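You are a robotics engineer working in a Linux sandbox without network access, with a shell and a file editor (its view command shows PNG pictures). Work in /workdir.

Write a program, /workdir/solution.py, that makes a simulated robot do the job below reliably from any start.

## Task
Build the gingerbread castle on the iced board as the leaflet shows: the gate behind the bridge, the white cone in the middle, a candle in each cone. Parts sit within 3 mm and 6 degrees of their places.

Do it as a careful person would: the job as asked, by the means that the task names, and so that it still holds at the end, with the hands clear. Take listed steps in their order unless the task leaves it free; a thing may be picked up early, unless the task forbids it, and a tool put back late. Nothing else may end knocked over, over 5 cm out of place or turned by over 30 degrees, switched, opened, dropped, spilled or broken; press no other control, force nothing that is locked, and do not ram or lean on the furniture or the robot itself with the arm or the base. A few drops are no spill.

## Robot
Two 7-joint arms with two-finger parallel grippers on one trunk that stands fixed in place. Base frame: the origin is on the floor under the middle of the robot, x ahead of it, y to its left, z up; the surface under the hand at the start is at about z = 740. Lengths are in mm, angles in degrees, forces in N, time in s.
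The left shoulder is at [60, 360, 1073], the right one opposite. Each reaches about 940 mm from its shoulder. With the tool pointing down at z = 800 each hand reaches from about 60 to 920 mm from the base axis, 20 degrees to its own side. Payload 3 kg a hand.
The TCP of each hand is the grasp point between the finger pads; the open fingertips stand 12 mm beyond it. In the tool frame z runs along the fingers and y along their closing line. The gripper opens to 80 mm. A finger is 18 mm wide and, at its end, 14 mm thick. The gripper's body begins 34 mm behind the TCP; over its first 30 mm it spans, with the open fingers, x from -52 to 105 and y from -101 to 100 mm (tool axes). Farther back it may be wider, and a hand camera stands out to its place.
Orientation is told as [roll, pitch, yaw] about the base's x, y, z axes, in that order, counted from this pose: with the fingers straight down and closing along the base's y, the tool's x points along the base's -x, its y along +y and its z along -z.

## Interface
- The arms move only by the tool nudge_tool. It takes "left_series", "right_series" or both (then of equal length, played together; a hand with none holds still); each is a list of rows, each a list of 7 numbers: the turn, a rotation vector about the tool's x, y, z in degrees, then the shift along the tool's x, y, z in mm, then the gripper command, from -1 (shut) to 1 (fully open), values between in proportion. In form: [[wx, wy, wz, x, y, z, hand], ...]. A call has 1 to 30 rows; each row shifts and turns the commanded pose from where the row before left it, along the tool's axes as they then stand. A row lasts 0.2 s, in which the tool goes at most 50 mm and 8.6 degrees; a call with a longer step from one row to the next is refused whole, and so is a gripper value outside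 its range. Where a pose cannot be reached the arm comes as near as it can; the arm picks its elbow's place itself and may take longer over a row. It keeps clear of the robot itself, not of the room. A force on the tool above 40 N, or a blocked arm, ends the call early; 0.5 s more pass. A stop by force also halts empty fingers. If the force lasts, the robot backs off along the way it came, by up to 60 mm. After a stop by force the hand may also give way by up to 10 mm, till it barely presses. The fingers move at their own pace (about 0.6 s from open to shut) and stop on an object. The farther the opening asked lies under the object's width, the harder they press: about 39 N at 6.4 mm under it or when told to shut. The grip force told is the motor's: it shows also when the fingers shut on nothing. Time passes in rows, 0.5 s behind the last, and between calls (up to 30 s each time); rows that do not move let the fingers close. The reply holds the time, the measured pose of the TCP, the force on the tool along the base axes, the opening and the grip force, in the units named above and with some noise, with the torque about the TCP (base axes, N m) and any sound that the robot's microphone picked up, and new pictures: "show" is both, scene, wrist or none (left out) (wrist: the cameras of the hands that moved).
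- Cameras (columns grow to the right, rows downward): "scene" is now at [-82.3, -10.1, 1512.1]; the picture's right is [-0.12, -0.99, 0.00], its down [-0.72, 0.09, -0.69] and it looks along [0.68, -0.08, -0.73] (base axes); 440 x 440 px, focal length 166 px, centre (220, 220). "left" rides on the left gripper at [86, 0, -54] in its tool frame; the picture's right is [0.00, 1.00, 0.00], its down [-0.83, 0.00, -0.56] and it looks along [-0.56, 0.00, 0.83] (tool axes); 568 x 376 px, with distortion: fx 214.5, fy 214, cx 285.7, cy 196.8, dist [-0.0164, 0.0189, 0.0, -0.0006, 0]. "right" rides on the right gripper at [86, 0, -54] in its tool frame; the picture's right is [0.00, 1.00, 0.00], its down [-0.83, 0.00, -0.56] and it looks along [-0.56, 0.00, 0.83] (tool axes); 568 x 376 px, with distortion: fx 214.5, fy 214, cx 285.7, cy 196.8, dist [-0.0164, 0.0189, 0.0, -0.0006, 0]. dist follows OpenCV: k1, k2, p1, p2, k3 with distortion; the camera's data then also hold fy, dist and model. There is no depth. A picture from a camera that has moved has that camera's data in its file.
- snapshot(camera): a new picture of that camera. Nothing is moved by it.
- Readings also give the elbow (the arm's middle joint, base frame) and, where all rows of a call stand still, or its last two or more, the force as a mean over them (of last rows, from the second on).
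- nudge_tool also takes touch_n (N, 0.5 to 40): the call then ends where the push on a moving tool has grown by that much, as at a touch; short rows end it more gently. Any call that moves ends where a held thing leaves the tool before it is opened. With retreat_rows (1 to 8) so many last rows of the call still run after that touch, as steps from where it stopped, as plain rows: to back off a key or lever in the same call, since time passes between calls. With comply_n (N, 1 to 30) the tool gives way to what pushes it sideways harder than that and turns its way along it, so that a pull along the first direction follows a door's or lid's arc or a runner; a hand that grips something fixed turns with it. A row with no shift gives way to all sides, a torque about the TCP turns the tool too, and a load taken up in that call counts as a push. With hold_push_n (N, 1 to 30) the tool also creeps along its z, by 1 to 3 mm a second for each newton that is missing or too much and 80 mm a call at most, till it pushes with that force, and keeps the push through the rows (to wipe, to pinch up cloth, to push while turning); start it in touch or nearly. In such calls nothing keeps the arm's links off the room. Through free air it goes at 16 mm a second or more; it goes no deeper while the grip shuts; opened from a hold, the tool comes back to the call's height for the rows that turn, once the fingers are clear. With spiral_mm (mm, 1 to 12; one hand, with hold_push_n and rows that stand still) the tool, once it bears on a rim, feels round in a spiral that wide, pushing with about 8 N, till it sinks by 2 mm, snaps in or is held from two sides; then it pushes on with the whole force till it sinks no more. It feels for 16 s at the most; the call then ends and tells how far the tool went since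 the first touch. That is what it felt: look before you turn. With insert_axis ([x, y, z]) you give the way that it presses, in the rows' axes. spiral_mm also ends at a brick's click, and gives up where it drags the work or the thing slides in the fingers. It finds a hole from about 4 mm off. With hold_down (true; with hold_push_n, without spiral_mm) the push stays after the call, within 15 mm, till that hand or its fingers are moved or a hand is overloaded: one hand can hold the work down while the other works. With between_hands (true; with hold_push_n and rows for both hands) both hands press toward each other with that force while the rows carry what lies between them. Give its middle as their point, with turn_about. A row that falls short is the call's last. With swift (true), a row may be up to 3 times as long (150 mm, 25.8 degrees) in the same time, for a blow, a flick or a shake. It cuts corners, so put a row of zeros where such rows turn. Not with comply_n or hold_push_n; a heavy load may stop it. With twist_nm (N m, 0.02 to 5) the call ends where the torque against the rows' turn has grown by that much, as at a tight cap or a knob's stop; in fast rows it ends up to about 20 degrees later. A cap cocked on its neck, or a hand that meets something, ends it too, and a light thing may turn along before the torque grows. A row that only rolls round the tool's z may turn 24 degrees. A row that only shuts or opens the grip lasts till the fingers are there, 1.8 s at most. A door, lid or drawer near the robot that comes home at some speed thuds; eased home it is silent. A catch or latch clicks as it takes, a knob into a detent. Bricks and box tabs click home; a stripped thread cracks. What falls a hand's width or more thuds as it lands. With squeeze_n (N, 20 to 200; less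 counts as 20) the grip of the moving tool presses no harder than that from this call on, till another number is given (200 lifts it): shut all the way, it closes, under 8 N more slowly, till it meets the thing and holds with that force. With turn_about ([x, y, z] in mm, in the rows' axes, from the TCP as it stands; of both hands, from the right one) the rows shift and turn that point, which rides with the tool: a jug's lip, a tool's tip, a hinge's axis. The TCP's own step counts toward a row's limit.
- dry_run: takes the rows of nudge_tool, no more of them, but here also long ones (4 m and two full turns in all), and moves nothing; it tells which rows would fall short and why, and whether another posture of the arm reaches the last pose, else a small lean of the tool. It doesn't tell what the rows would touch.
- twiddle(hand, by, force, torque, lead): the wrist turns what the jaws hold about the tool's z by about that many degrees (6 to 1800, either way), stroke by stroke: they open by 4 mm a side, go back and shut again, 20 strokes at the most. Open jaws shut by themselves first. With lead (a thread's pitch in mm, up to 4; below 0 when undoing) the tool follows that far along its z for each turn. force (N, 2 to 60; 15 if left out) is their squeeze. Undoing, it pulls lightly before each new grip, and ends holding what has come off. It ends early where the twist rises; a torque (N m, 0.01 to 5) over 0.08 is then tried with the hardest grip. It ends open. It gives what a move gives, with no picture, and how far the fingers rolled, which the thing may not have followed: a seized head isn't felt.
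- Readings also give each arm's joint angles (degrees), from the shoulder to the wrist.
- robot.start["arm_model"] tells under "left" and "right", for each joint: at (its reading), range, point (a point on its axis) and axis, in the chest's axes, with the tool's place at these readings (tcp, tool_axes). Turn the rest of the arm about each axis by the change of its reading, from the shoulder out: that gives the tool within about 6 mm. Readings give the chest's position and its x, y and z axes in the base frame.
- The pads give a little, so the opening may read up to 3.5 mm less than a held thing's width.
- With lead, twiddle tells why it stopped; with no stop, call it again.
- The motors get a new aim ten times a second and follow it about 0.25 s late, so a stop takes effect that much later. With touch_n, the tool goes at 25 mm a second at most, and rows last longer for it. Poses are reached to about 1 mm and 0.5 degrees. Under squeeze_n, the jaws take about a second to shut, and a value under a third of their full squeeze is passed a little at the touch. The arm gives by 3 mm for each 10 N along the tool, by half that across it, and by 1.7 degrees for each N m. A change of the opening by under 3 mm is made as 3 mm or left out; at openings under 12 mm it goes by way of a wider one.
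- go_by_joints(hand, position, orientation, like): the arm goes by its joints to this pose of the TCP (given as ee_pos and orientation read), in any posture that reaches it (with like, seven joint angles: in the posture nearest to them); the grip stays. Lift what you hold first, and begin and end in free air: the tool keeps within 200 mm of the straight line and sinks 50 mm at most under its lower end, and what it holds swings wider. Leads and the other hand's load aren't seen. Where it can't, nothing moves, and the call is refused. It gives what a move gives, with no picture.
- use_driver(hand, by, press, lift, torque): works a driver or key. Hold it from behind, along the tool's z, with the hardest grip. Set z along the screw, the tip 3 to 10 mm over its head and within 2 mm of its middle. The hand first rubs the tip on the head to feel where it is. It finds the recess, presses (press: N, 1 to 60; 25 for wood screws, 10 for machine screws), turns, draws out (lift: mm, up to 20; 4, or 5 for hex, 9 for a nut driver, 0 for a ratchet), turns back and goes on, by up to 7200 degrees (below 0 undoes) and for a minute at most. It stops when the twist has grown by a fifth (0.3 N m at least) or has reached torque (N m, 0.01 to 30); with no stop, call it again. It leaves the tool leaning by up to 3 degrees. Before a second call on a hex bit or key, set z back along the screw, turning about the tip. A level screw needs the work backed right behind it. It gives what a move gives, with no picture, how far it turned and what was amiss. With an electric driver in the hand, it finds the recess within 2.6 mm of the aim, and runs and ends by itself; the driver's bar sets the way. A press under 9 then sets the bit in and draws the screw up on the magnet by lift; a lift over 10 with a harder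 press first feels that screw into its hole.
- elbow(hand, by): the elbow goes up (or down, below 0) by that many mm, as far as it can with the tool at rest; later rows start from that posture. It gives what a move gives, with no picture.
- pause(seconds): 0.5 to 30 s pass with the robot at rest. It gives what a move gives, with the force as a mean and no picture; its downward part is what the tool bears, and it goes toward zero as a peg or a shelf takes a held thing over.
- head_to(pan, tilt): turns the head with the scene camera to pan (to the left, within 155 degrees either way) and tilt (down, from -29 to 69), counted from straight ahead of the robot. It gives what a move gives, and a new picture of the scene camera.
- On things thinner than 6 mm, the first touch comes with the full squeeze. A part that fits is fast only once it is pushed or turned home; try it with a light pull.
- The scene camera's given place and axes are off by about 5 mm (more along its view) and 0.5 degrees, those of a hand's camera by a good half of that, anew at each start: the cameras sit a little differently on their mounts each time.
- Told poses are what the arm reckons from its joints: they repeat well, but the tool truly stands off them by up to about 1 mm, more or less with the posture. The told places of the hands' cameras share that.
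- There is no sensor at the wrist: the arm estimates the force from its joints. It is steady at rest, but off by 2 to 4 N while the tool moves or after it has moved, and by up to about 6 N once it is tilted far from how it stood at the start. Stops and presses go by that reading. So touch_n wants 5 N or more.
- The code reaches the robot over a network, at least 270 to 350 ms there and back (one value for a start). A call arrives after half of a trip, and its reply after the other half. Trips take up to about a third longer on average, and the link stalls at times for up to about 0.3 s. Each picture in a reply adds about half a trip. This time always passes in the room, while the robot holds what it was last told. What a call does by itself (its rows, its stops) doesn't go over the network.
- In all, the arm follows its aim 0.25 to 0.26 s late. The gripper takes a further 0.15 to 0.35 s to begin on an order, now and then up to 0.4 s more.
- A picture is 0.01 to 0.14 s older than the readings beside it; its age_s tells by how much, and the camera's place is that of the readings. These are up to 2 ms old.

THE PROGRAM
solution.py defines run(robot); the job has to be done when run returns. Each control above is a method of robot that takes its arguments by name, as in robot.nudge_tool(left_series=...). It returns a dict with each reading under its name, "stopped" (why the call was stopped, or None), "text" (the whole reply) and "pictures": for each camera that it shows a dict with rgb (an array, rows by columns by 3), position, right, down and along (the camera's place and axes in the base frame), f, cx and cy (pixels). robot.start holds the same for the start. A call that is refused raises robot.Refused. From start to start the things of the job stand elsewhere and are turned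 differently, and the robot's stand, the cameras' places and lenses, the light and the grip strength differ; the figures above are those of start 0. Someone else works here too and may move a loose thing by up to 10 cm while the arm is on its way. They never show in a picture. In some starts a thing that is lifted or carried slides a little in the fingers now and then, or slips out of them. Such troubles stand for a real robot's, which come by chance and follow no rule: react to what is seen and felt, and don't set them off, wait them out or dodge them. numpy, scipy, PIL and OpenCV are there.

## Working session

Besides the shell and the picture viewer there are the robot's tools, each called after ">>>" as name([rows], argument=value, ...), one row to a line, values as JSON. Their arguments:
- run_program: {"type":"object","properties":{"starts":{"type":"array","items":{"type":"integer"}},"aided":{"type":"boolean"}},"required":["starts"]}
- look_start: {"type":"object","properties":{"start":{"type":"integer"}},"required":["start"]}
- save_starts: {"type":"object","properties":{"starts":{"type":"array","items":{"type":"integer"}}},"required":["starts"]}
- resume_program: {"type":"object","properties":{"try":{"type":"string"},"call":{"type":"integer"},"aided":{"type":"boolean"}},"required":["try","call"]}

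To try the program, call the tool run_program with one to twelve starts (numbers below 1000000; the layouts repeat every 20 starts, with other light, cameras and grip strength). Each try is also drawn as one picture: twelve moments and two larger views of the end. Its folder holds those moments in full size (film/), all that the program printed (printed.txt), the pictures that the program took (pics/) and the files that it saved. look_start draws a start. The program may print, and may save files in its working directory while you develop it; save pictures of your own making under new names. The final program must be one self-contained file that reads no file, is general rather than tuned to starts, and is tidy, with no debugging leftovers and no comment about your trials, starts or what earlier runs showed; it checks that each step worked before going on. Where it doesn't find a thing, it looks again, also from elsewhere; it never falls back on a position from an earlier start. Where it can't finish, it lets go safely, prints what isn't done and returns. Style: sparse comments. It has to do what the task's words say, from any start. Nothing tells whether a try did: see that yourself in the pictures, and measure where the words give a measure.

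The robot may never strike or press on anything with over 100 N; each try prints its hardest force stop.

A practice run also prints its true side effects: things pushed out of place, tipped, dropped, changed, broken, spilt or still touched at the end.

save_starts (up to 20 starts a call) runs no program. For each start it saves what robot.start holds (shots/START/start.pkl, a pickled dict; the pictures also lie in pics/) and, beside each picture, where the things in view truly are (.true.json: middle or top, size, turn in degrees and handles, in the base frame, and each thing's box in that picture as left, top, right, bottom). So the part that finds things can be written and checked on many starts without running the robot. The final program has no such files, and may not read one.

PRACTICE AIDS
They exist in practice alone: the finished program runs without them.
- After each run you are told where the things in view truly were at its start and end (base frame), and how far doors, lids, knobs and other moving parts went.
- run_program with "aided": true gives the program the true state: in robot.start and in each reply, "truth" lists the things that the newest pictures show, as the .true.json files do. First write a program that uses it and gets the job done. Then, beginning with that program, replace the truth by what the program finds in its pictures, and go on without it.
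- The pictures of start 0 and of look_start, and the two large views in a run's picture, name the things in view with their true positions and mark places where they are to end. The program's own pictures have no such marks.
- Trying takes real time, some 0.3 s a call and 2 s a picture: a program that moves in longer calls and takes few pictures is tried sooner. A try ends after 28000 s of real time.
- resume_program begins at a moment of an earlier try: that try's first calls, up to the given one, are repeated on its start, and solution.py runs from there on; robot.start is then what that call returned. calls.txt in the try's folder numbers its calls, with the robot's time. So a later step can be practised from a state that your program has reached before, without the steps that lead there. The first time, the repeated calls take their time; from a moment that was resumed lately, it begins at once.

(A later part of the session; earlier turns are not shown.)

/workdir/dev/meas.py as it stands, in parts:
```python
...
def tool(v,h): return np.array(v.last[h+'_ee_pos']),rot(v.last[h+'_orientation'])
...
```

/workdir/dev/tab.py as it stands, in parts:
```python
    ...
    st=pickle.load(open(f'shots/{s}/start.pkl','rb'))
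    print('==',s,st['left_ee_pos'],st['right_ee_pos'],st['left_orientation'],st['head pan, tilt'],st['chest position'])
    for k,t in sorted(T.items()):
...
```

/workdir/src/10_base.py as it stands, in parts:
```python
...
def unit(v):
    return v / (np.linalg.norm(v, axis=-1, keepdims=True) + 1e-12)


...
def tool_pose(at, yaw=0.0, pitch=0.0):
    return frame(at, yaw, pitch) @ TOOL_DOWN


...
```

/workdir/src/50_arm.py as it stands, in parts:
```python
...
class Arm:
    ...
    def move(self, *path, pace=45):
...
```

```bash
cd /workdir
grep -v "fit \|near err" runs/010_start23/log.txt | sed -n '13,60p' | cut -c1-175; echo; grep -v "fit \|near err" runs/010_start36/log.txt | grep -B12 -A3 -m1 "passed its limit" | cut -c1-175
```

```text
  look 12 left [582.1 193.8 955.3] [ 0.1 10.3 45.9] open 80.1 t=68 elb [ 206.  364. 1365.]
  search 3.3s [('keep', 677, 226, 744, 2, 0), ('tower', 681, 135, 744, -87, 0), ('tower', 601, 132, 744, 92, 0), ('tower', 673, 316, 744, -87, 0), ('tower', 593, 312, 744, 3, 
PLAN 0 keep left direct cost 0.0 grasp 0 [  0.  -87.3] [  0.  -80.5] short 0.0 0.1s
  look 13 left [677.2 226.3 889.4] [  0.3  -0.1 -87.1] open 70.0 t=78 elb [ 298.  436. 1284.]
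    stop left stopped in row 13 (left hand): the arm was blocked [] [0.4, 0.6, -1.0] t=82
    feel True err [-0.5 -2.4  3.2] [0.2 0.  0.2] F [0.4, 0.6, -1.0]
TROUBLE the hand met something on its way to the keep
PLAN 0 keep left direct cost 0.0 grasp 0 [ -0.  -87.5] [  0.  -80.5] short 0.0 0.0s
    stop left stopped in row 2 (left hand): the arm was blocked (forearm on something outside) [] [0.8, -0.4, 0.3] t=84
TROUBLE the left arm was stopped: stopped in row 2 (left hand): the arm was blocked (forearm on something outside); the commanded pose is now the measured one
PLAN 0 keep left direct cost 0.0 grasp 0 [ -0.  -87.5] [  0.  -80.5] short 0.0 0.0s
  look 14 left [678.2 226.2 888.9] [ -0.2  -0.1 -87.6] open 70.0 t=89 elb [ 299.  433. 1284.]
    feel False err [-0.3  0.   0.2] [ 0.2 -0.1  0.1] F [0.4, -0.4, -1.1]
  look 15 left [677.5 226.3 832.3] [ -0.2  -0.1 -87.6] open 70.0 t=94 elb [ 319.  432. 1258.]
  look 16 left [ 615.5 -113.3  949. ] [ -0.1   0.2 -80.7] open 48.0 t=103 elb [ 325.  258. 1234.]
  look 17 left [ 614.7 -112.1  859.5] [  0.4   0.1 -80.6] open 48.0 t=106 elb [ 342.  254. 1200.]
    feel False err [ 0.3 -0.2  1.7] [ 0.1 -0.4 -0. ] F [0.9, 0.9, 2.5]
  look 18 left [ 614.3 -112.6  897.4] [  0.2  -0.3 -80.6] open 62.0 t=116 elb [ 334.  258. 1218.]
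PLAN 4 tower right direct cost 0.6 grasp 0 [ 0.  92.7] [-0.  99.5] short 0.0 0.2s
  look 19 right [602.3 131.7 869.2] [ 0.   0.  92.6] open 57.0 t=127 elb [ 298. -200. 1229.]
    feel False err [ 0.1 -0.6 -0.3] [0.  0.  0.2] F [1.8, 1.5, -0.8]
  look 20 right [602.4 132.  811.5] [ 0.   0.  92.6] open 57.0 t=132 elb [ 309. -191. 1200.]
  look 21 right [ 687.5 -163.3  957.9] [ 0.2 -0.1 99.4] open 36.1 t=140 elb [ 271. -328. 1320.]
  look 22 right [ 687.  -163.7  837.8] [-0.2  0.1 99.9] open 36.1 t=144 elb [ 313. -322. 1276.]
    stop right stopped in row 6 (right hand): touch [] [-0.2, 1.7, 2.1] t=149
    feel True err [ 0.5 -0.6  1.8] [ 0.1 -0.1 -0.3] F [-0.2, 1.7, 2.1]
  look 23 right [ 687.3 -164.5  876.3] [-0.1  0.  99.9] open 49.9 t=154 elb [ 299. -326. 1293.]
PLAN 1 tower left direct cost 0.6 grasp 1 [0.  2.3] [  0.1 -80.3] short 0.0 0.1s
    stop left stopped in row 17 (left hand): the arm was blocked (forearm on something outside) [] [-0.3, -0.1, -1.0] t=164
TROUBLE the left arm was stopped: stopped in row 17 (left hand): the arm was blocked (forearm on something outside); the commanded pose is now the measured one
PLAN 1 tower left direct cost 0.1 grasp 1 [0.  2.3] [  0.1 -80.3] short 0.0 0.1s
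    stop left stopped in row 3 (left hand): the arm was blocked (forearm on something outside) [] [-0.4, 0.1, -1.7] t=166
TROUBLE the left arm was stopped: stopped in row 3 (left hand): the arm was blocked (forearm on something outside); the commanded pose is now the measured one
PLAN 1 tower left direct cost 0.1 grasp 1 [0.  2.3] [  0.1 -80.3] short 0.0 0.1s
    stop left stopped in row 3 (left hand): the arm was blocked (forearm on something outside) [] [0.1, 0.8, -1.4] t=168
TROUBLE the left arm was stopped: stopped in row 3 (left hand): the arm was blocked (forearm on something outside); the commanded pose is now the measured one
TROUBLE too much went wrong

  look 10 left [395.4 334.7 953.2] [-0.1 -5.1 -4.4] open 80.0 t=56 elb [  -7.  521. 1349.]
  look 11 left [497.1 332.1 958.9] [ -0.1  20.2 -64.6] open 80.0 t=61 elb [ 137.  411. 1386.]
  look 12 left [476.3 290.9 954.8] [-0.  10.1 55.5] open 80.0 t=67 elb [ 103.  436. 1388.]
  search 3.2s [('keep', 647, 355, 744, 0, 0), ('tower', 566, 265, 744, 89, 0), ('tower', 648, 445, 744, -90, 0), ('tower', 647, 265, 744, -90, 0), ('tower', 568, 445, 744, 0, 
  look 13 left [452.5 381.7 913.6] [  0.2  -4.9 -49.3] open 80.0 t=76 elb [  65.  536. 1348.]
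  search 4.0s [('keep', 647, 355, 744, 0, 0), ('tower', 568, 445, 744, 0, 0), ('tower', 566, 265, 744, 89, 0), ('tower', 646, 264, 744, -90, 0), ('tower', 648, 445, 744, -89, 
PLAN 0 keep left direct cost 0.0 grasp 0 [ 0.  -0.8] [  0.  -84.9] short 0.0 0.1s
  look 14 left [647.7 354.3 889.3] [-0.1  0.1 -1. ] open 69.1 t=85 elb [ 250.  485. 1307.]
    feel False err [ 0.1 -0.2 -0.6] [0.1 0.1 0. ] F [-0.2, 0.3, 1.0]
  look 15 left [647.7 355.  831.7] [-0.1  0.1 -0.5] open 69.1 t=90 elb [ 275.  491. 1281.]
  look 16 left [523.4  11.9 948.7] [  0.   0. -85.] open 47.7 t=100 elb [ 288.  397. 1304.]
  look 17 left [523.   12.5 860.3] [  0.1  -0.1 -85. ] open 47.7 t=104 elb [ 321.  386. 1268.]
    stop left stopped in row 3 (left hand): the force on the tool passed its limit at 44 N (the readings are from after the stop) [] [-1.5, 0.4, 1.4] t=106
TROUBLE the left arm was stopped: stopped in row 3 (left hand): the force on the tool passed its limit at 44 N (the readings are from after the stop); the commanded pose is no
  look 18 left [646.7 354.7 948.2] [ 0.2  0.1 -0.3] open 47.9 t=113 elb [ 225.  470. 1333.]
  look 19 left [648.1 354.2 854.3] [-0.1 -0.7 -0.2] open 47.9 t=116 elb [ 265.  489. 1293.]
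```

```bash
cd /workdir && sed -n '/look 16 /,/look 25 /p' runs/010_start36/log.txt | cut -c1-140; grep -B7 "passed its limit at.*t=" runs/010_start36/log.txt | tail -32 | cut -c1-140
```

```text
  look 16 left [523.4  11.9 948.7] [  0.   0. -85.] open 47.7 t=100 elb [ 288.  397. 1304.]
      fit keep [-0.1 -0.  -2.4 -0.   0.3 -0. ] q0.37 n135 sd [0.6 0.2 0.5 0.2 0.6 0.5] T(d[ -0.4  -0.2 -22.9] yaw-175 tilt0)
      fit board [-0.2  0.7  0.   0.   0.  -0. ] q0.84 n458 sd [0.1 0.1 0.2 0.1 0.1 0.1] T(d[-1.  -0.9 -0. ] yaw-85 tilt0)
  look 17 left [523.   12.5 860.3] [  0.1  -0.1 -85. ] open 47.7 t=104 elb [ 321.  386. 1268.]
      fit keep [ 0.   0.   1.   0.1 -0.5  0. ] q0.42 n130 sd [0.5 0.2 0.6 0.2 0.6 0.5] T(d[ -1.   -0.6 -21.5] yaw-175 tilt0)
      fit board [-0.2 -0.1  0.3  0.   0.   0. ] q0.86 n432 sd [0.1 0.1 0.1 0.1 0.1 0. ] T(d[-0.9 -1.1 -0.3] yaw-85 tilt0)
    near err [ 0.4 -0.8  7.8] [-0.5 -0.3 -0.2]
    stop left stopped in row 3 (left hand): the force on the tool passed its limit at 44 N (the readings are from after the stop) [] [-1.5, 
TROUBLE the left arm was stopped: stopped in row 3 (left hand): the force on the tool passed its limit at 44 N (the readings are from after 
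  look 18 left [646.7 354.7 948.2] [ 0.2  0.1 -0.3] open 47.9 t=113 elb [ 225.  470. 1333.]
      fit keep [ 0.4 -0.  12.3  0.1  1.1  0. ] q0.56 n145 sd [0.3 0.1 0.7 0.2 0.4 0.4] T(d[ 0.5 -0.7 -3.1] yaw-90 tilt0)
  look 19 left [648.1 354.2 854.3] [-0.1 -0.7 -0.2] open 47.9 t=116 elb [ 265.  489. 1293.]
      fit keep [ 0.6  0.   2.4 -0.  -0.9 -0.1] q0.89 n145 sd [0.3 0.1 0.1 0.1 0.2 0.3] T(d[-0.6 -1.   0.2] yaw-90 tilt1)
    near err [-0.3  0.4  0.1] [-0.1 -0.2 -0. ]
    near err [ 0.2 -0.6  0.4] [-0.   0.3 -0.1]
    stop left stopped in row 3 (left hand): touch [] [-2.5, -0.4, 2.7] t=121
    feel True err [-0.1  0.5  1.8] [-0.1 -0.2 -0. ] F [-2.5, -0.4, 2.7]
  look 20 left [648.5 354.9 888.4] [ 0.3 -0.1 -0.3] open 61.7 t=126 elb [ 251.  480. 1309.]
      fit keep [ 0.4  1.   0.2 -0.  -0.1  0.1] q0.92 n158 sd [0.3 0.3 0.3 0.2 0.2 0.4] T(d[-0.6 -0.8 -0.7] yaw-90 tilt0)
PLAN 0 keep left direct cost 0.0 grasp 0 [ -0.  -90.3] [  0.  -84.9] short 0.0 0.0s
  look 21 left [647.  354.6 889.8] [ -0.1  -0.1 -90.6] open 69.7 t=132 elb [ 249.  535. 1274.]
      fit keep [-1.   0.2  0.1  0.   0.   0. ] q0.91 n149 sd [0.3 0.1 0.3 0.  0.  0.4] T(d[-0.5 -0.7 -0.6] yaw-90 tilt0)
    feel False err [ 0.3  0.1 -0.6] [ 0.1 -0.1 -0.1] F [-0.9, 1.4, 3.3]
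  look 22 left [647.7 355.9 831.6] [ -0.1  -0.1 -90.1] open 69.7 t=137 elb [ 271.  537. 1248.]
      fit keep [-0.2  0.   0.3  0.  -0.  -0.3] q0.78 n143 sd [0.2 0.1 0.1 0.  0.  0.4] T(d[-0.5 -0.9 -1. ] yaw-90 tilt0)
  look 23 left [522.6  12.6 947.8] [  0.   -0.2 -85. ] open 48.1 t=146 elb [ 282.  390. 1311.]
      fit keep [ 0.4  0.1 -0.2 -0.2 -0.2  0. ] q0.90 n148 sd [0.2 0.1 0.1 0.1 0.2 0.3] T(d[-0.7 -0.8 -0.4] yaw-85 tilt0)
      fit board [ 0.   0.3  0.3 -0.   0.   0.1] q0.86 n458 sd [0.1 0.1 0.2 0.1 0.1 0.1] T(d[-0.2 -1.  -0.3] yaw-85 tilt0)
  look 24 left [523.4  12.7 857.4] [ -0.1   0.3 -85. ] open 48.1 t=150 elb [ 318.  378. 1273.]
      fit keep [-0.5 -0.1  0.3  0.1  0.2 -0. ] q0.85 n130 sd [0.2 0.1 0.2 0.1 0.2 0.4] T(d[-0.4  0.2 -0.7] yaw-85 tilt0)
      fit board [ 0.4  0.   0.6 -0.  -0.   0. ] q0.83 n426 sd [0.1 0.1 0.1 0.1 0.1 0. ] T(d[-0.3 -0.6 -0.6] yaw-85 tilt0)
    near err [ 0.4  0.5 -0.7] [-0.  -0.  -0.3]
    near err [-0.6  0.3  0.4] [-0.  -0.   0.2]
    feel False err [-0.1 -0.6  1.3] [-0.  -0.1  0.2] F [-1.1, -0.7, 2.5]
  look 25 left [523.4  12.2 897.3] [ -0.1  -0.1 -85. ] open 61.9 t=160 elb [ 302.  384. 1291.]
      fit board [ 0.6 -0.5  0.3 -0.  -0.   0.1] q0.72 n259 sd [0.2 0.1 0.1 0.1 0.1 0.1] T(d[ 0.  -1.1 -0.3] yaw-85 tilt0)
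  look 45 left [456.1  66.7 837.4] [  0.3  -0.8 -84.7] open 35.7 t=290 elb [ 255.  356. 1335.]
      fit tower [-0.4 -0.  -1.1  0.1  3.8 -0. ] q0.44 n80 sd [1.2 0.2 1.7 0.3 1.6 0.5] T(d[  0.1   1.4 -19.3] yaw-84 tilt4)
      fit board [-0.1 -0.   0.5  0.   0.  -0. ] q0.71 n266 sd [0.1 0.1 0.1 0.1 0.1 0.1] T(d[ 0.1 -1.2 -0.5] yaw-85 tilt0)
    stop left stopped in row 1 (left hand): the force on the tool passed its limit at 41 N (the readings are from after the stop) [] [-0.6, 
  look 46 left [456.1  68.2 837.5] [  0.4  -3.9 -84.9] open 35.7 t=294 elb [ 255.  363. 1335.]
      fit tower [-1.  -0.1 -1.5  0.1  3.3 -0. ] q0.46 n73 sd [1.1 0.2 0.7 0.3 1.4 0.5] T(d[  0.1   1.7 -19.9] yaw-85 tilt3)
      fit board [-0.2 -0.   0.2  0.   0.   0. ] q0.71 n277 sd [0.2 0.1 0.1 0.1 0.1 0.1] T(d[ 0.1 -1.4 -0.2] yaw-85 tilt0)
  look 47 left [456.3  68.7 838.1] [  0.7  -7.4 -85. ] open 35.7 t=296 elb [ 256.  370. 1334.]
      fit tower [ 1.  -0.   1.7  0.1  2.1 -0. ] q0.44 n81 sd [1.  0.2 0.7 0.3 1.5 0.5] T(d[ -0.1   0.8 -18.7] yaw-85 tilt2)
      fit board [ 0.1  0.2  0.4 -0.   0.  -0. ] q0.71 n290 sd [0.1 0.1 0.1 0.1 0.1 0.1] T(d[-0.1 -1.3 -0.4] yaw-85 tilt0)
    stop left stopped in row 3 (left hand): the force on the tool passed its limit at 52 N (the readings are from after the stop) [] [-0.1, 
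TROUBLE the left arm was stopped: stopped in row 3 (left hand): the force on the tool passed its limit at 52 N (the readings are from after 
  look 48 left [646.9 264.7 949.7] [  0.3  -9.9 -90.5] open 35.7 t=304 elb [ 243.  486. 1312.]
      fit tower [0.5 0.1 0.3 0.  2.  0. ] q0.34 n89 sd [0.9 0.2 1.4 0.3 1.3 0.5] T(d[ -0.7  -0.6 -19. ] yaw-90 tilt2)
  look 49 left [647.8 263.9 825. ] [  1.  -11.6 -90.8] open 35.7 t=308 elb [ 294.  498. 1254.]
      fit tower [ 0.8 -0.1  1.9  0.2 -0.2 -0.1] q0.48 n93 sd [0.6 0.2 0.5 0.3 1.1 0.5] T(d[  0.3  -0.7 -16.3] yaw-90 tilt0)
    stop left stopped in row 3 (left hand): the force on the tool passed its limit at 44 N (the readings are from after the stop) [] [-0.8, 
TROUBLE the left arm was stopped: stopped in row 3 (left hand): the force on the tool passed its limit at 44 N (the readings are from after 
  look 50 left [647.  264.  896.7] [  0.6 -11.5 -90.7] open 35.7 t=314 elb [ 263.  493. 1291.]
      fit tower [ 0.3 -0.  -2.9  0.2 -1.5 -0. ] q0.41 n80 sd [1.1 0.2 1.8 0.3 1.5 0.5] T(d[ -0.6  -1.2 -19.8] yaw-90 tilt1)
  look 51 left [648.3 264.1 824.8] [  1.2 -10.4 -90.8] open 35.9 t=318 elb [ 294.  494. 1257.]
      fit tower [-0.3  0.1  1.1  0.2  0.1 -0. ] q0.46 n91 sd [0.6 0.2 0.6 0.3 1.3 0.5] T(d[ -0.1  -1.2 -17.8] yaw-91 tilt1)
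    stop left stopped in row 3 (left hand): the force on the tool passed its limit at 49 N (the readings are from after the stop) [] [-2.1, 
TROUBLE the left arm was stopped: stopped in row 3 (left hand): the force on the tool passed its limit at 49 N (the readings are from after 
  look 52 left [645.7 264.3 894.8] [  1.1  -9.9 -90.6] open 35.9 t=324 elb [ 263.  487. 1295.]
      fit tower [-0.3  0.1 -1.6  0.2 -0.8 -0. ] q0.38 n87 sd [0.9 0.2 2.5 0.2 1.2 0.5] T(d[  0.5  -1.3 -19.5] yaw-91 tilt1)
  look 53 left [647.9 262.5 824.6] [  1.6  -9.9 -90.7] open 35.9 t=327 elb [ 295.  490. 1259.]
      fit tower [ 0.2  0.   0.7  0.2 -0.1 -0.1] q0.45 n89 sd [0.6 0.2 0.6 0.3 1.3 0.5] T(d[ -0.8  -0.6 -18.6] yaw-91 tilt1)
  look 54 left [647.9 262.7 824.3] [  2.1  -9.3 -91.4] open 35.9 t=330 elb [ 295.  489. 1260.]
      fit tower [-0.4  0.1 -0.7  0.2 -0.   0. ] q0.52 n84 sd [0.6 0.2 0.5 0.3 1.2 0.5] T(d[ -0.   -0.6 -20. ] yaw-91 tilt0)
    stop left stopped in row 3 (left hand): the force on the tool passed its limit at 46 N (the readings are from after the stop) [] [-2.1, 
```

```bash
cd /workdir && python3 - <<'E'
import re,numpy as np,glob
for f in sorted(glob.glob('runs/010*/log.txt')):
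    out={'left':[],'right':[]}
    for l in open(f):
        m=re.match(r'\s+look (\d+) (\w+) \[(.*?)\].*elb \[(.*?)\]',l)
        if m:
            s=1 if m[2]=='left' else -1;p=np.array(m[3].split(),float)-(60,360*s,0);e=np.array(m[4].split(),float)-(60,360*s,0);u=p[:2]/np.linalg.norm(p[:2])
            out[m[2]].append('%d'%(s*(u[0]*e[1]-u[1]*e[0])))
    print(f[5:16]);print(' L',' '.join(out['left'][:10]+['|']+out['left'][10::5]));print(' R',' '.join(out['right'][:10]+['|']+out['right'][10::5]))
E
```

```text
010_start20
 L 49 76 123 -40 60 44 46 96 99 85 | 93 100 107 133 -200 79 55 42 75
 R 2 15 48 -10 0 8 31 31 34 40 | 40 29 7 17 50 58 42 53 30 53 48 64
010_start23
 L 52 82 126 -40 65 48 124 121 125 94 | 102
 R 2 16 49 -9 1 9 41 42 32 39 | 38
010_start28
 L 47 62 125 -64 54 33 23 98 104 100 | 109 97 76 116 118 96 152 130 115 -131 -124
 R 6 22 63 -20 6 10 -5 -7 6 3 | 3 -6 2 41 18 15 29 14 24 -7
010_start34
 L 8 65 62 39 37 50 73 72 76 103 | 91 56 84 41 -12 -30
 R 4 28 70 9 9 13 42 47 31 34 | 33 26 -3 -2 0 -30 -14 19 -23 4 14 11 12 -28 -20 -58 -96
010_start36
 L 62 47 152 155 55 82 175 126 132 166 | 177 178 182 113 165 136 124 158
 R 7 9 34 -40 -11 -12 |
010_start37
 L 28 72 84 31 45 50 46 45 20 23 | 26 85 66 72 47 15 36 15 -13 -71
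 R 2 29 71 8 7 15 16 14 47 46 | 46 2 1 15 24 55 42 -4 -20 -18 -12 -13 -50 -88
010_start39
 L 70 79 160 89 94 62 92 96 100 146 | 155 137 122 153 112 42 98 101 107 120 115 96 89 90 -85
 R 1 30 73 -10 10 14 -3 -2 4 5 | 7 31 38 13 -6 -13
```

```bash
cd /workdir
cat src/10_base.py src/20_shapes.py src/30_view.py src/50_arm.py > solution.py && cat >> solution.py <<'E'
def run(robot):
    a=Arm(robot,'left');log=open('log.txt','w');last={}
    note=a.note
    def n(r): last.update(r);note(r)
    a.note=n;n(robot.start)
    def say(w):
        e=np.array(last['left_elbow'])-a.shoulder;u=unit((a.tool[:3,3]-a.shoulder)[:2])
        print('%-22s'%w,a.tool[:3,3].round(),'off %d'%(u[0]*e[1]-u[1]*e[0]),np.round(last['left_elbow']),np.round(last['left_joint angles']),'t%.1f'%last['clock'],last['stopped'] or '',file=log,flush=True)
    def go(x,y,z,yaw=0,pitch=0): a.move(tool_pose((x,y,z),yaw,pitch));say('go %d %d'%(yaw,pitch))
    def el(by):
        try: r=robot.elbow(hand='left',by=by);n(r);say('elbow %d'%by);print(r['text'][:160].replace('\n',' | '),file=log)
        except robot.Refused as e: print('refused',e,file=log)
    say('start')
    for x in (450,420,390,360,335): go(x,370,1050)
    go(600,330,1000);el(100);go(600,330,1000,-90);go(600,330,1000,90);go(600,330,1000,-150);go(600,330,1000,0);el(100)
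    go(600,0,1000,-90);el(100);go(650,330,1000,0);el(100)
    go(420,370,1050);go(420,370,1200);go(335,370,1200);go(600,330,1000);el(100)
    go(420,400,900);go(420,400,900,-60);go(600,330,1000);el(100)
    j=np.array(last['left_joint angles']);j[2]=0;print(j,file=log)
    for d in (-15,15):
        like=j+(d,0,-d,0,0,0,0)
        try: n(robot.go_by_joints(hand='left',position=last['left_ee_pos'],orientation=last['left_orientation'],like=list(map(float,like))));say('joints %d'%d)
        except robot.Refused as e: print('refused',e,file=log)
    go(600,400,1000);go(600,400,900);go(600,330,1000)
E
```

```text
(no output)
```

>>> run_program(starts=[16], aided=true)

```text
start 16: the program crashed; ended at 44 s after 16 calls; force stops 0; side effects: none; picture: runs/011_start16/film.png
truly, at the start (base frame, mm): iced cake board middle [500.0, 10.0, 749.0], turned -85.0 degrees; big gingerbread tower middle [647.0, 354.0, 800.0], turned -90.0 degrees; grooved gingerbread tower middle [648.0, 444.0, 790.0], turned -90.0 degrees; grooved gingerbread tower middle [647.0, 264.0, 790.0], turned -90.0 degrees; grooved gingerbread tower middle [568.0, 445.0, 790.0], turned 0.0 degrees; grooved gingerbread tower middle [567.0, 265.0, 790.0], turned 90.0 degrees; gingerbread gate panel middle [578.0, -274.0, 777.0], turned -87.0 degrees; gingerbread window panel middle [636.0, -271.0, 777.0], turned -87.0 degrees; gingerbread window panel middle [520.0, -278.0, 777.0], turned -87.0 degrees; gingerbread window panel middle [462.0, -281.0, 777.0], turned -87.0 degrees; pink wafer cone middle [491.0, 445.0, 769.0], turned -90.0 degrees; pink wafer cone middle [490.0, 265.0, 769.0], turned -90.0 degrees; pink wafer cone middle [418.0, 446.0, 769.0], turned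 -90.0 degrees; pink wafer cone middle [417.0, 356.0, 769.0], turned -90.0 degrees; white wafer cone middle [490.0, 355.0, 769.0], turned -90.0 degrees; chocolate bridge middle [567.0, 355.0, 752.0], turned -90.0 degrees
truly, at the end (base frame, mm): iced cake board middle [500.0, 10.0, 749.0], turned -85.0 degrees; big gingerbread tower middle [647.0, 354.0, 800.0], turned -90.0 degrees; grooved gingerbread tower middle [648.0, 444.0, 790.0], turned -90.0 degrees; grooved gingerbread tower middle [647.0, 264.0, 790.0], turned -90.0 degrees; grooved gingerbread tower middle [568.0, 445.0, 790.0], turned 0.0 degrees; grooved gingerbread tower middle [567.0, 265.0, 790.0], turned 90.0 degrees; gingerbread gate panel middle [578.0, -274.0, 777.0], turned -87.0 degrees; gingerbread window panel middle [636.0, -271.0, 777.0], turned -87.0 degrees; gingerbread window panel middle [520.0, -278.0, 777.0], turned -87.0 degrees; gingerbread window panel middle [462.0, -281.0, 777.0], turned -87.0 degrees; pink wafer cone middle [491.0, 445.0, 769.0], turned -90.0 degrees; pink wafer cone middle [490.0, 265.0, 769.0], turned -90.0 degrees; pink wafer cone middle [418.0, 446.0, 769.0], turned -90.0 degrees; pink wafer cone middle [417.0, 356.0, 769.0], turned -90.0 degrees; white wafer cone middle [490.0, 355.0, 769.0], turned -90.0 degrees; chocolate bridge middle [567.0, 355.0, 752.0], turned -90.0 degrees
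Traceback (most recent call last):
  File "solution.py", line 513, in run
    go(600,0,1000,-90);el(100);go(650,330,1000,0);el(100)
                               ~~^^^^^^^^^^^^^^^^
  File "solution.py", line 506, in go
    def go(x,y,z,yaw=0,pitch=0): a.move(tool_pose((x,y,z),yaw,pitch));say('go %d %d'%(yaw,pitch))
                                 ~~~~~~^^^^^^^^^^^^^^^^^^^^^^^^^^^^^^
  File "solution.py", line 484, in move
    raise Trouble(f"the {self.name} arm fell short")
<run_path>.Trouble: the left arm fell short
```

```bash
cd /workdir && cat runs/011*/log.txt
```

```text
start                  [ 480.  402. 1066.] off 0 [  21.  357. 1397.] [ -5. -21.  -0. 142.  -0.  59.  -6.] t0.0 
go 0 0                 [ 449.  370. 1050.] off -5 [  -7.  353. 1392.] [ -4. -27.   2. 149.   1.  58.  -2.] t1.5 
go 0 0                 [ 421.  370. 1051.] off -6 [ -39.  351. 1384.] [ -4. -32.   2. 153.   1.  59.  -2.] t3.0 
go 0 0                 [ 390.  370. 1050.] off -5 [ -73.  350. 1371.] [ -3. -39.   2. 158.   1.  61.  -3.] t4.4 
go 0 0                 [ 360.  370. 1050.] off -6 [-109.  348. 1352.] [ -3. -46.   1. 162.   1.  64.  -3.] t5.9 
go 0 0                 [ 335.  370. 1050.] off -6 [-138.  347. 1332.] [ -3. -52.   1. 165.   1.  67.  -3.] t7.3 
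go 0 0                 [600. 330. 999.] off 1 [ 162.  356. 1383.] [ -2.   4.   5. 125.  -0.  51.   3.] t10.0 
elbow 100              [ 599.  331. 1000.] off 1 [ 161.  356. 1383.] [ -2.   4.   5. 125.  -0.  51.   3.] t11.1 
clock: 11.1 | left_ee_pos: [599.4, 330.6, 999.7] | left_orientation: [0.0, 0.0, 0.0] | left_ft_force: [-1.7, -1.1, -0.3] | left_ft_torque: [0.07, -0.36, -0.05] | left_ope
go -90 0               [ 601.  330. 1000.] off 2 [ 163.  357. 1383.] [ -4.   4.   8. 125.  -1.  51. -86.] t14.8 
go 90 0                [ 600.  330. 1000.] off 0 [ 162.  355. 1383.] [  1.   4.   2. 125.  -0.  51.  94.] t20.7 
go -150 0              [ 601.  329. 1000.] off 2 [ 162.  357. 1383.] [  -5.    4.    9.  125.   -0.   51. -147.] t29.0 
go 0 0                 [ 600.  330. 1000.] off 1 [ 162.  356. 1383.] [ -1.   4.   4. 125.   0.  51.   4.] t34.1 
elbow 100              [ 600.  330. 1000.] off 1 [ 162.  356. 1383.] [ -1.   4.   4. 125.   0.  51.   4.] t35.2 
clock: 35.2 | left_ee_pos: [600.2, 330.1, 999.6] | left_orientation: [-0.2, 0.0, 0.4] | left_ft_force: [0.9, -1.2, -1.8] | left_ft_torque: [0.1, 0.06, -0.03] | left_openi
go -90 0               [ 602.    7. 1000.] off 34 [ 237.  286. 1337.] [ 14.  22.  22. 101.  -8.  58. -50.] t38.9 
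elbow 100              [ 602.    6. 1000.] off 34 [ 237.  286. 1338.] [ 13.  22.  22. 102.  -8.  58. -50.] t40.0 
clock: 40.0 | left_ee_pos: [601.9, 6.5, 999.6] | left_orientation: [-0.3, -1.3, -87.7] | left_ft_force: [-0.6, 6.4, 0.4] | left_ft_torque: [-0.89, -0.1, 0.54] | left_open
```

```bash
cd /workdir && ls && wc -l src/*.py dev/*.py
```

```text
dev
mk.sh
pics
runs
shots
solution.py
src
start0
  100 src/10_base.py
  172 src/20_shapes.py
  114 src/30_view.py
  105 src/40_fit.py
  182 src/45_find.py
  111 src/50_arm.py
  141 src/60_plan.py
  232 src/65_scene.py
  210 src/70_build.py
   59 dev/calib0.py
   39 dev/calib1.py
   39 dev/cam.py
   39 dev/col.py
   60 dev/data.py
   42 dev/dims.py
   19 dev/e1.py
   23 dev/e2.py
   70 dev/e3.py
   22 dev/e4.py
   85 dev/hook.py
   36 dev/lib0.py
   16 dev/meas.py
   38 dev/plansim.py
    8 dev/show.py
    9 dev/t.py
   21 dev/t2.py
   10 dev/tab.py
   18 dev/v.py
 2020 total
```

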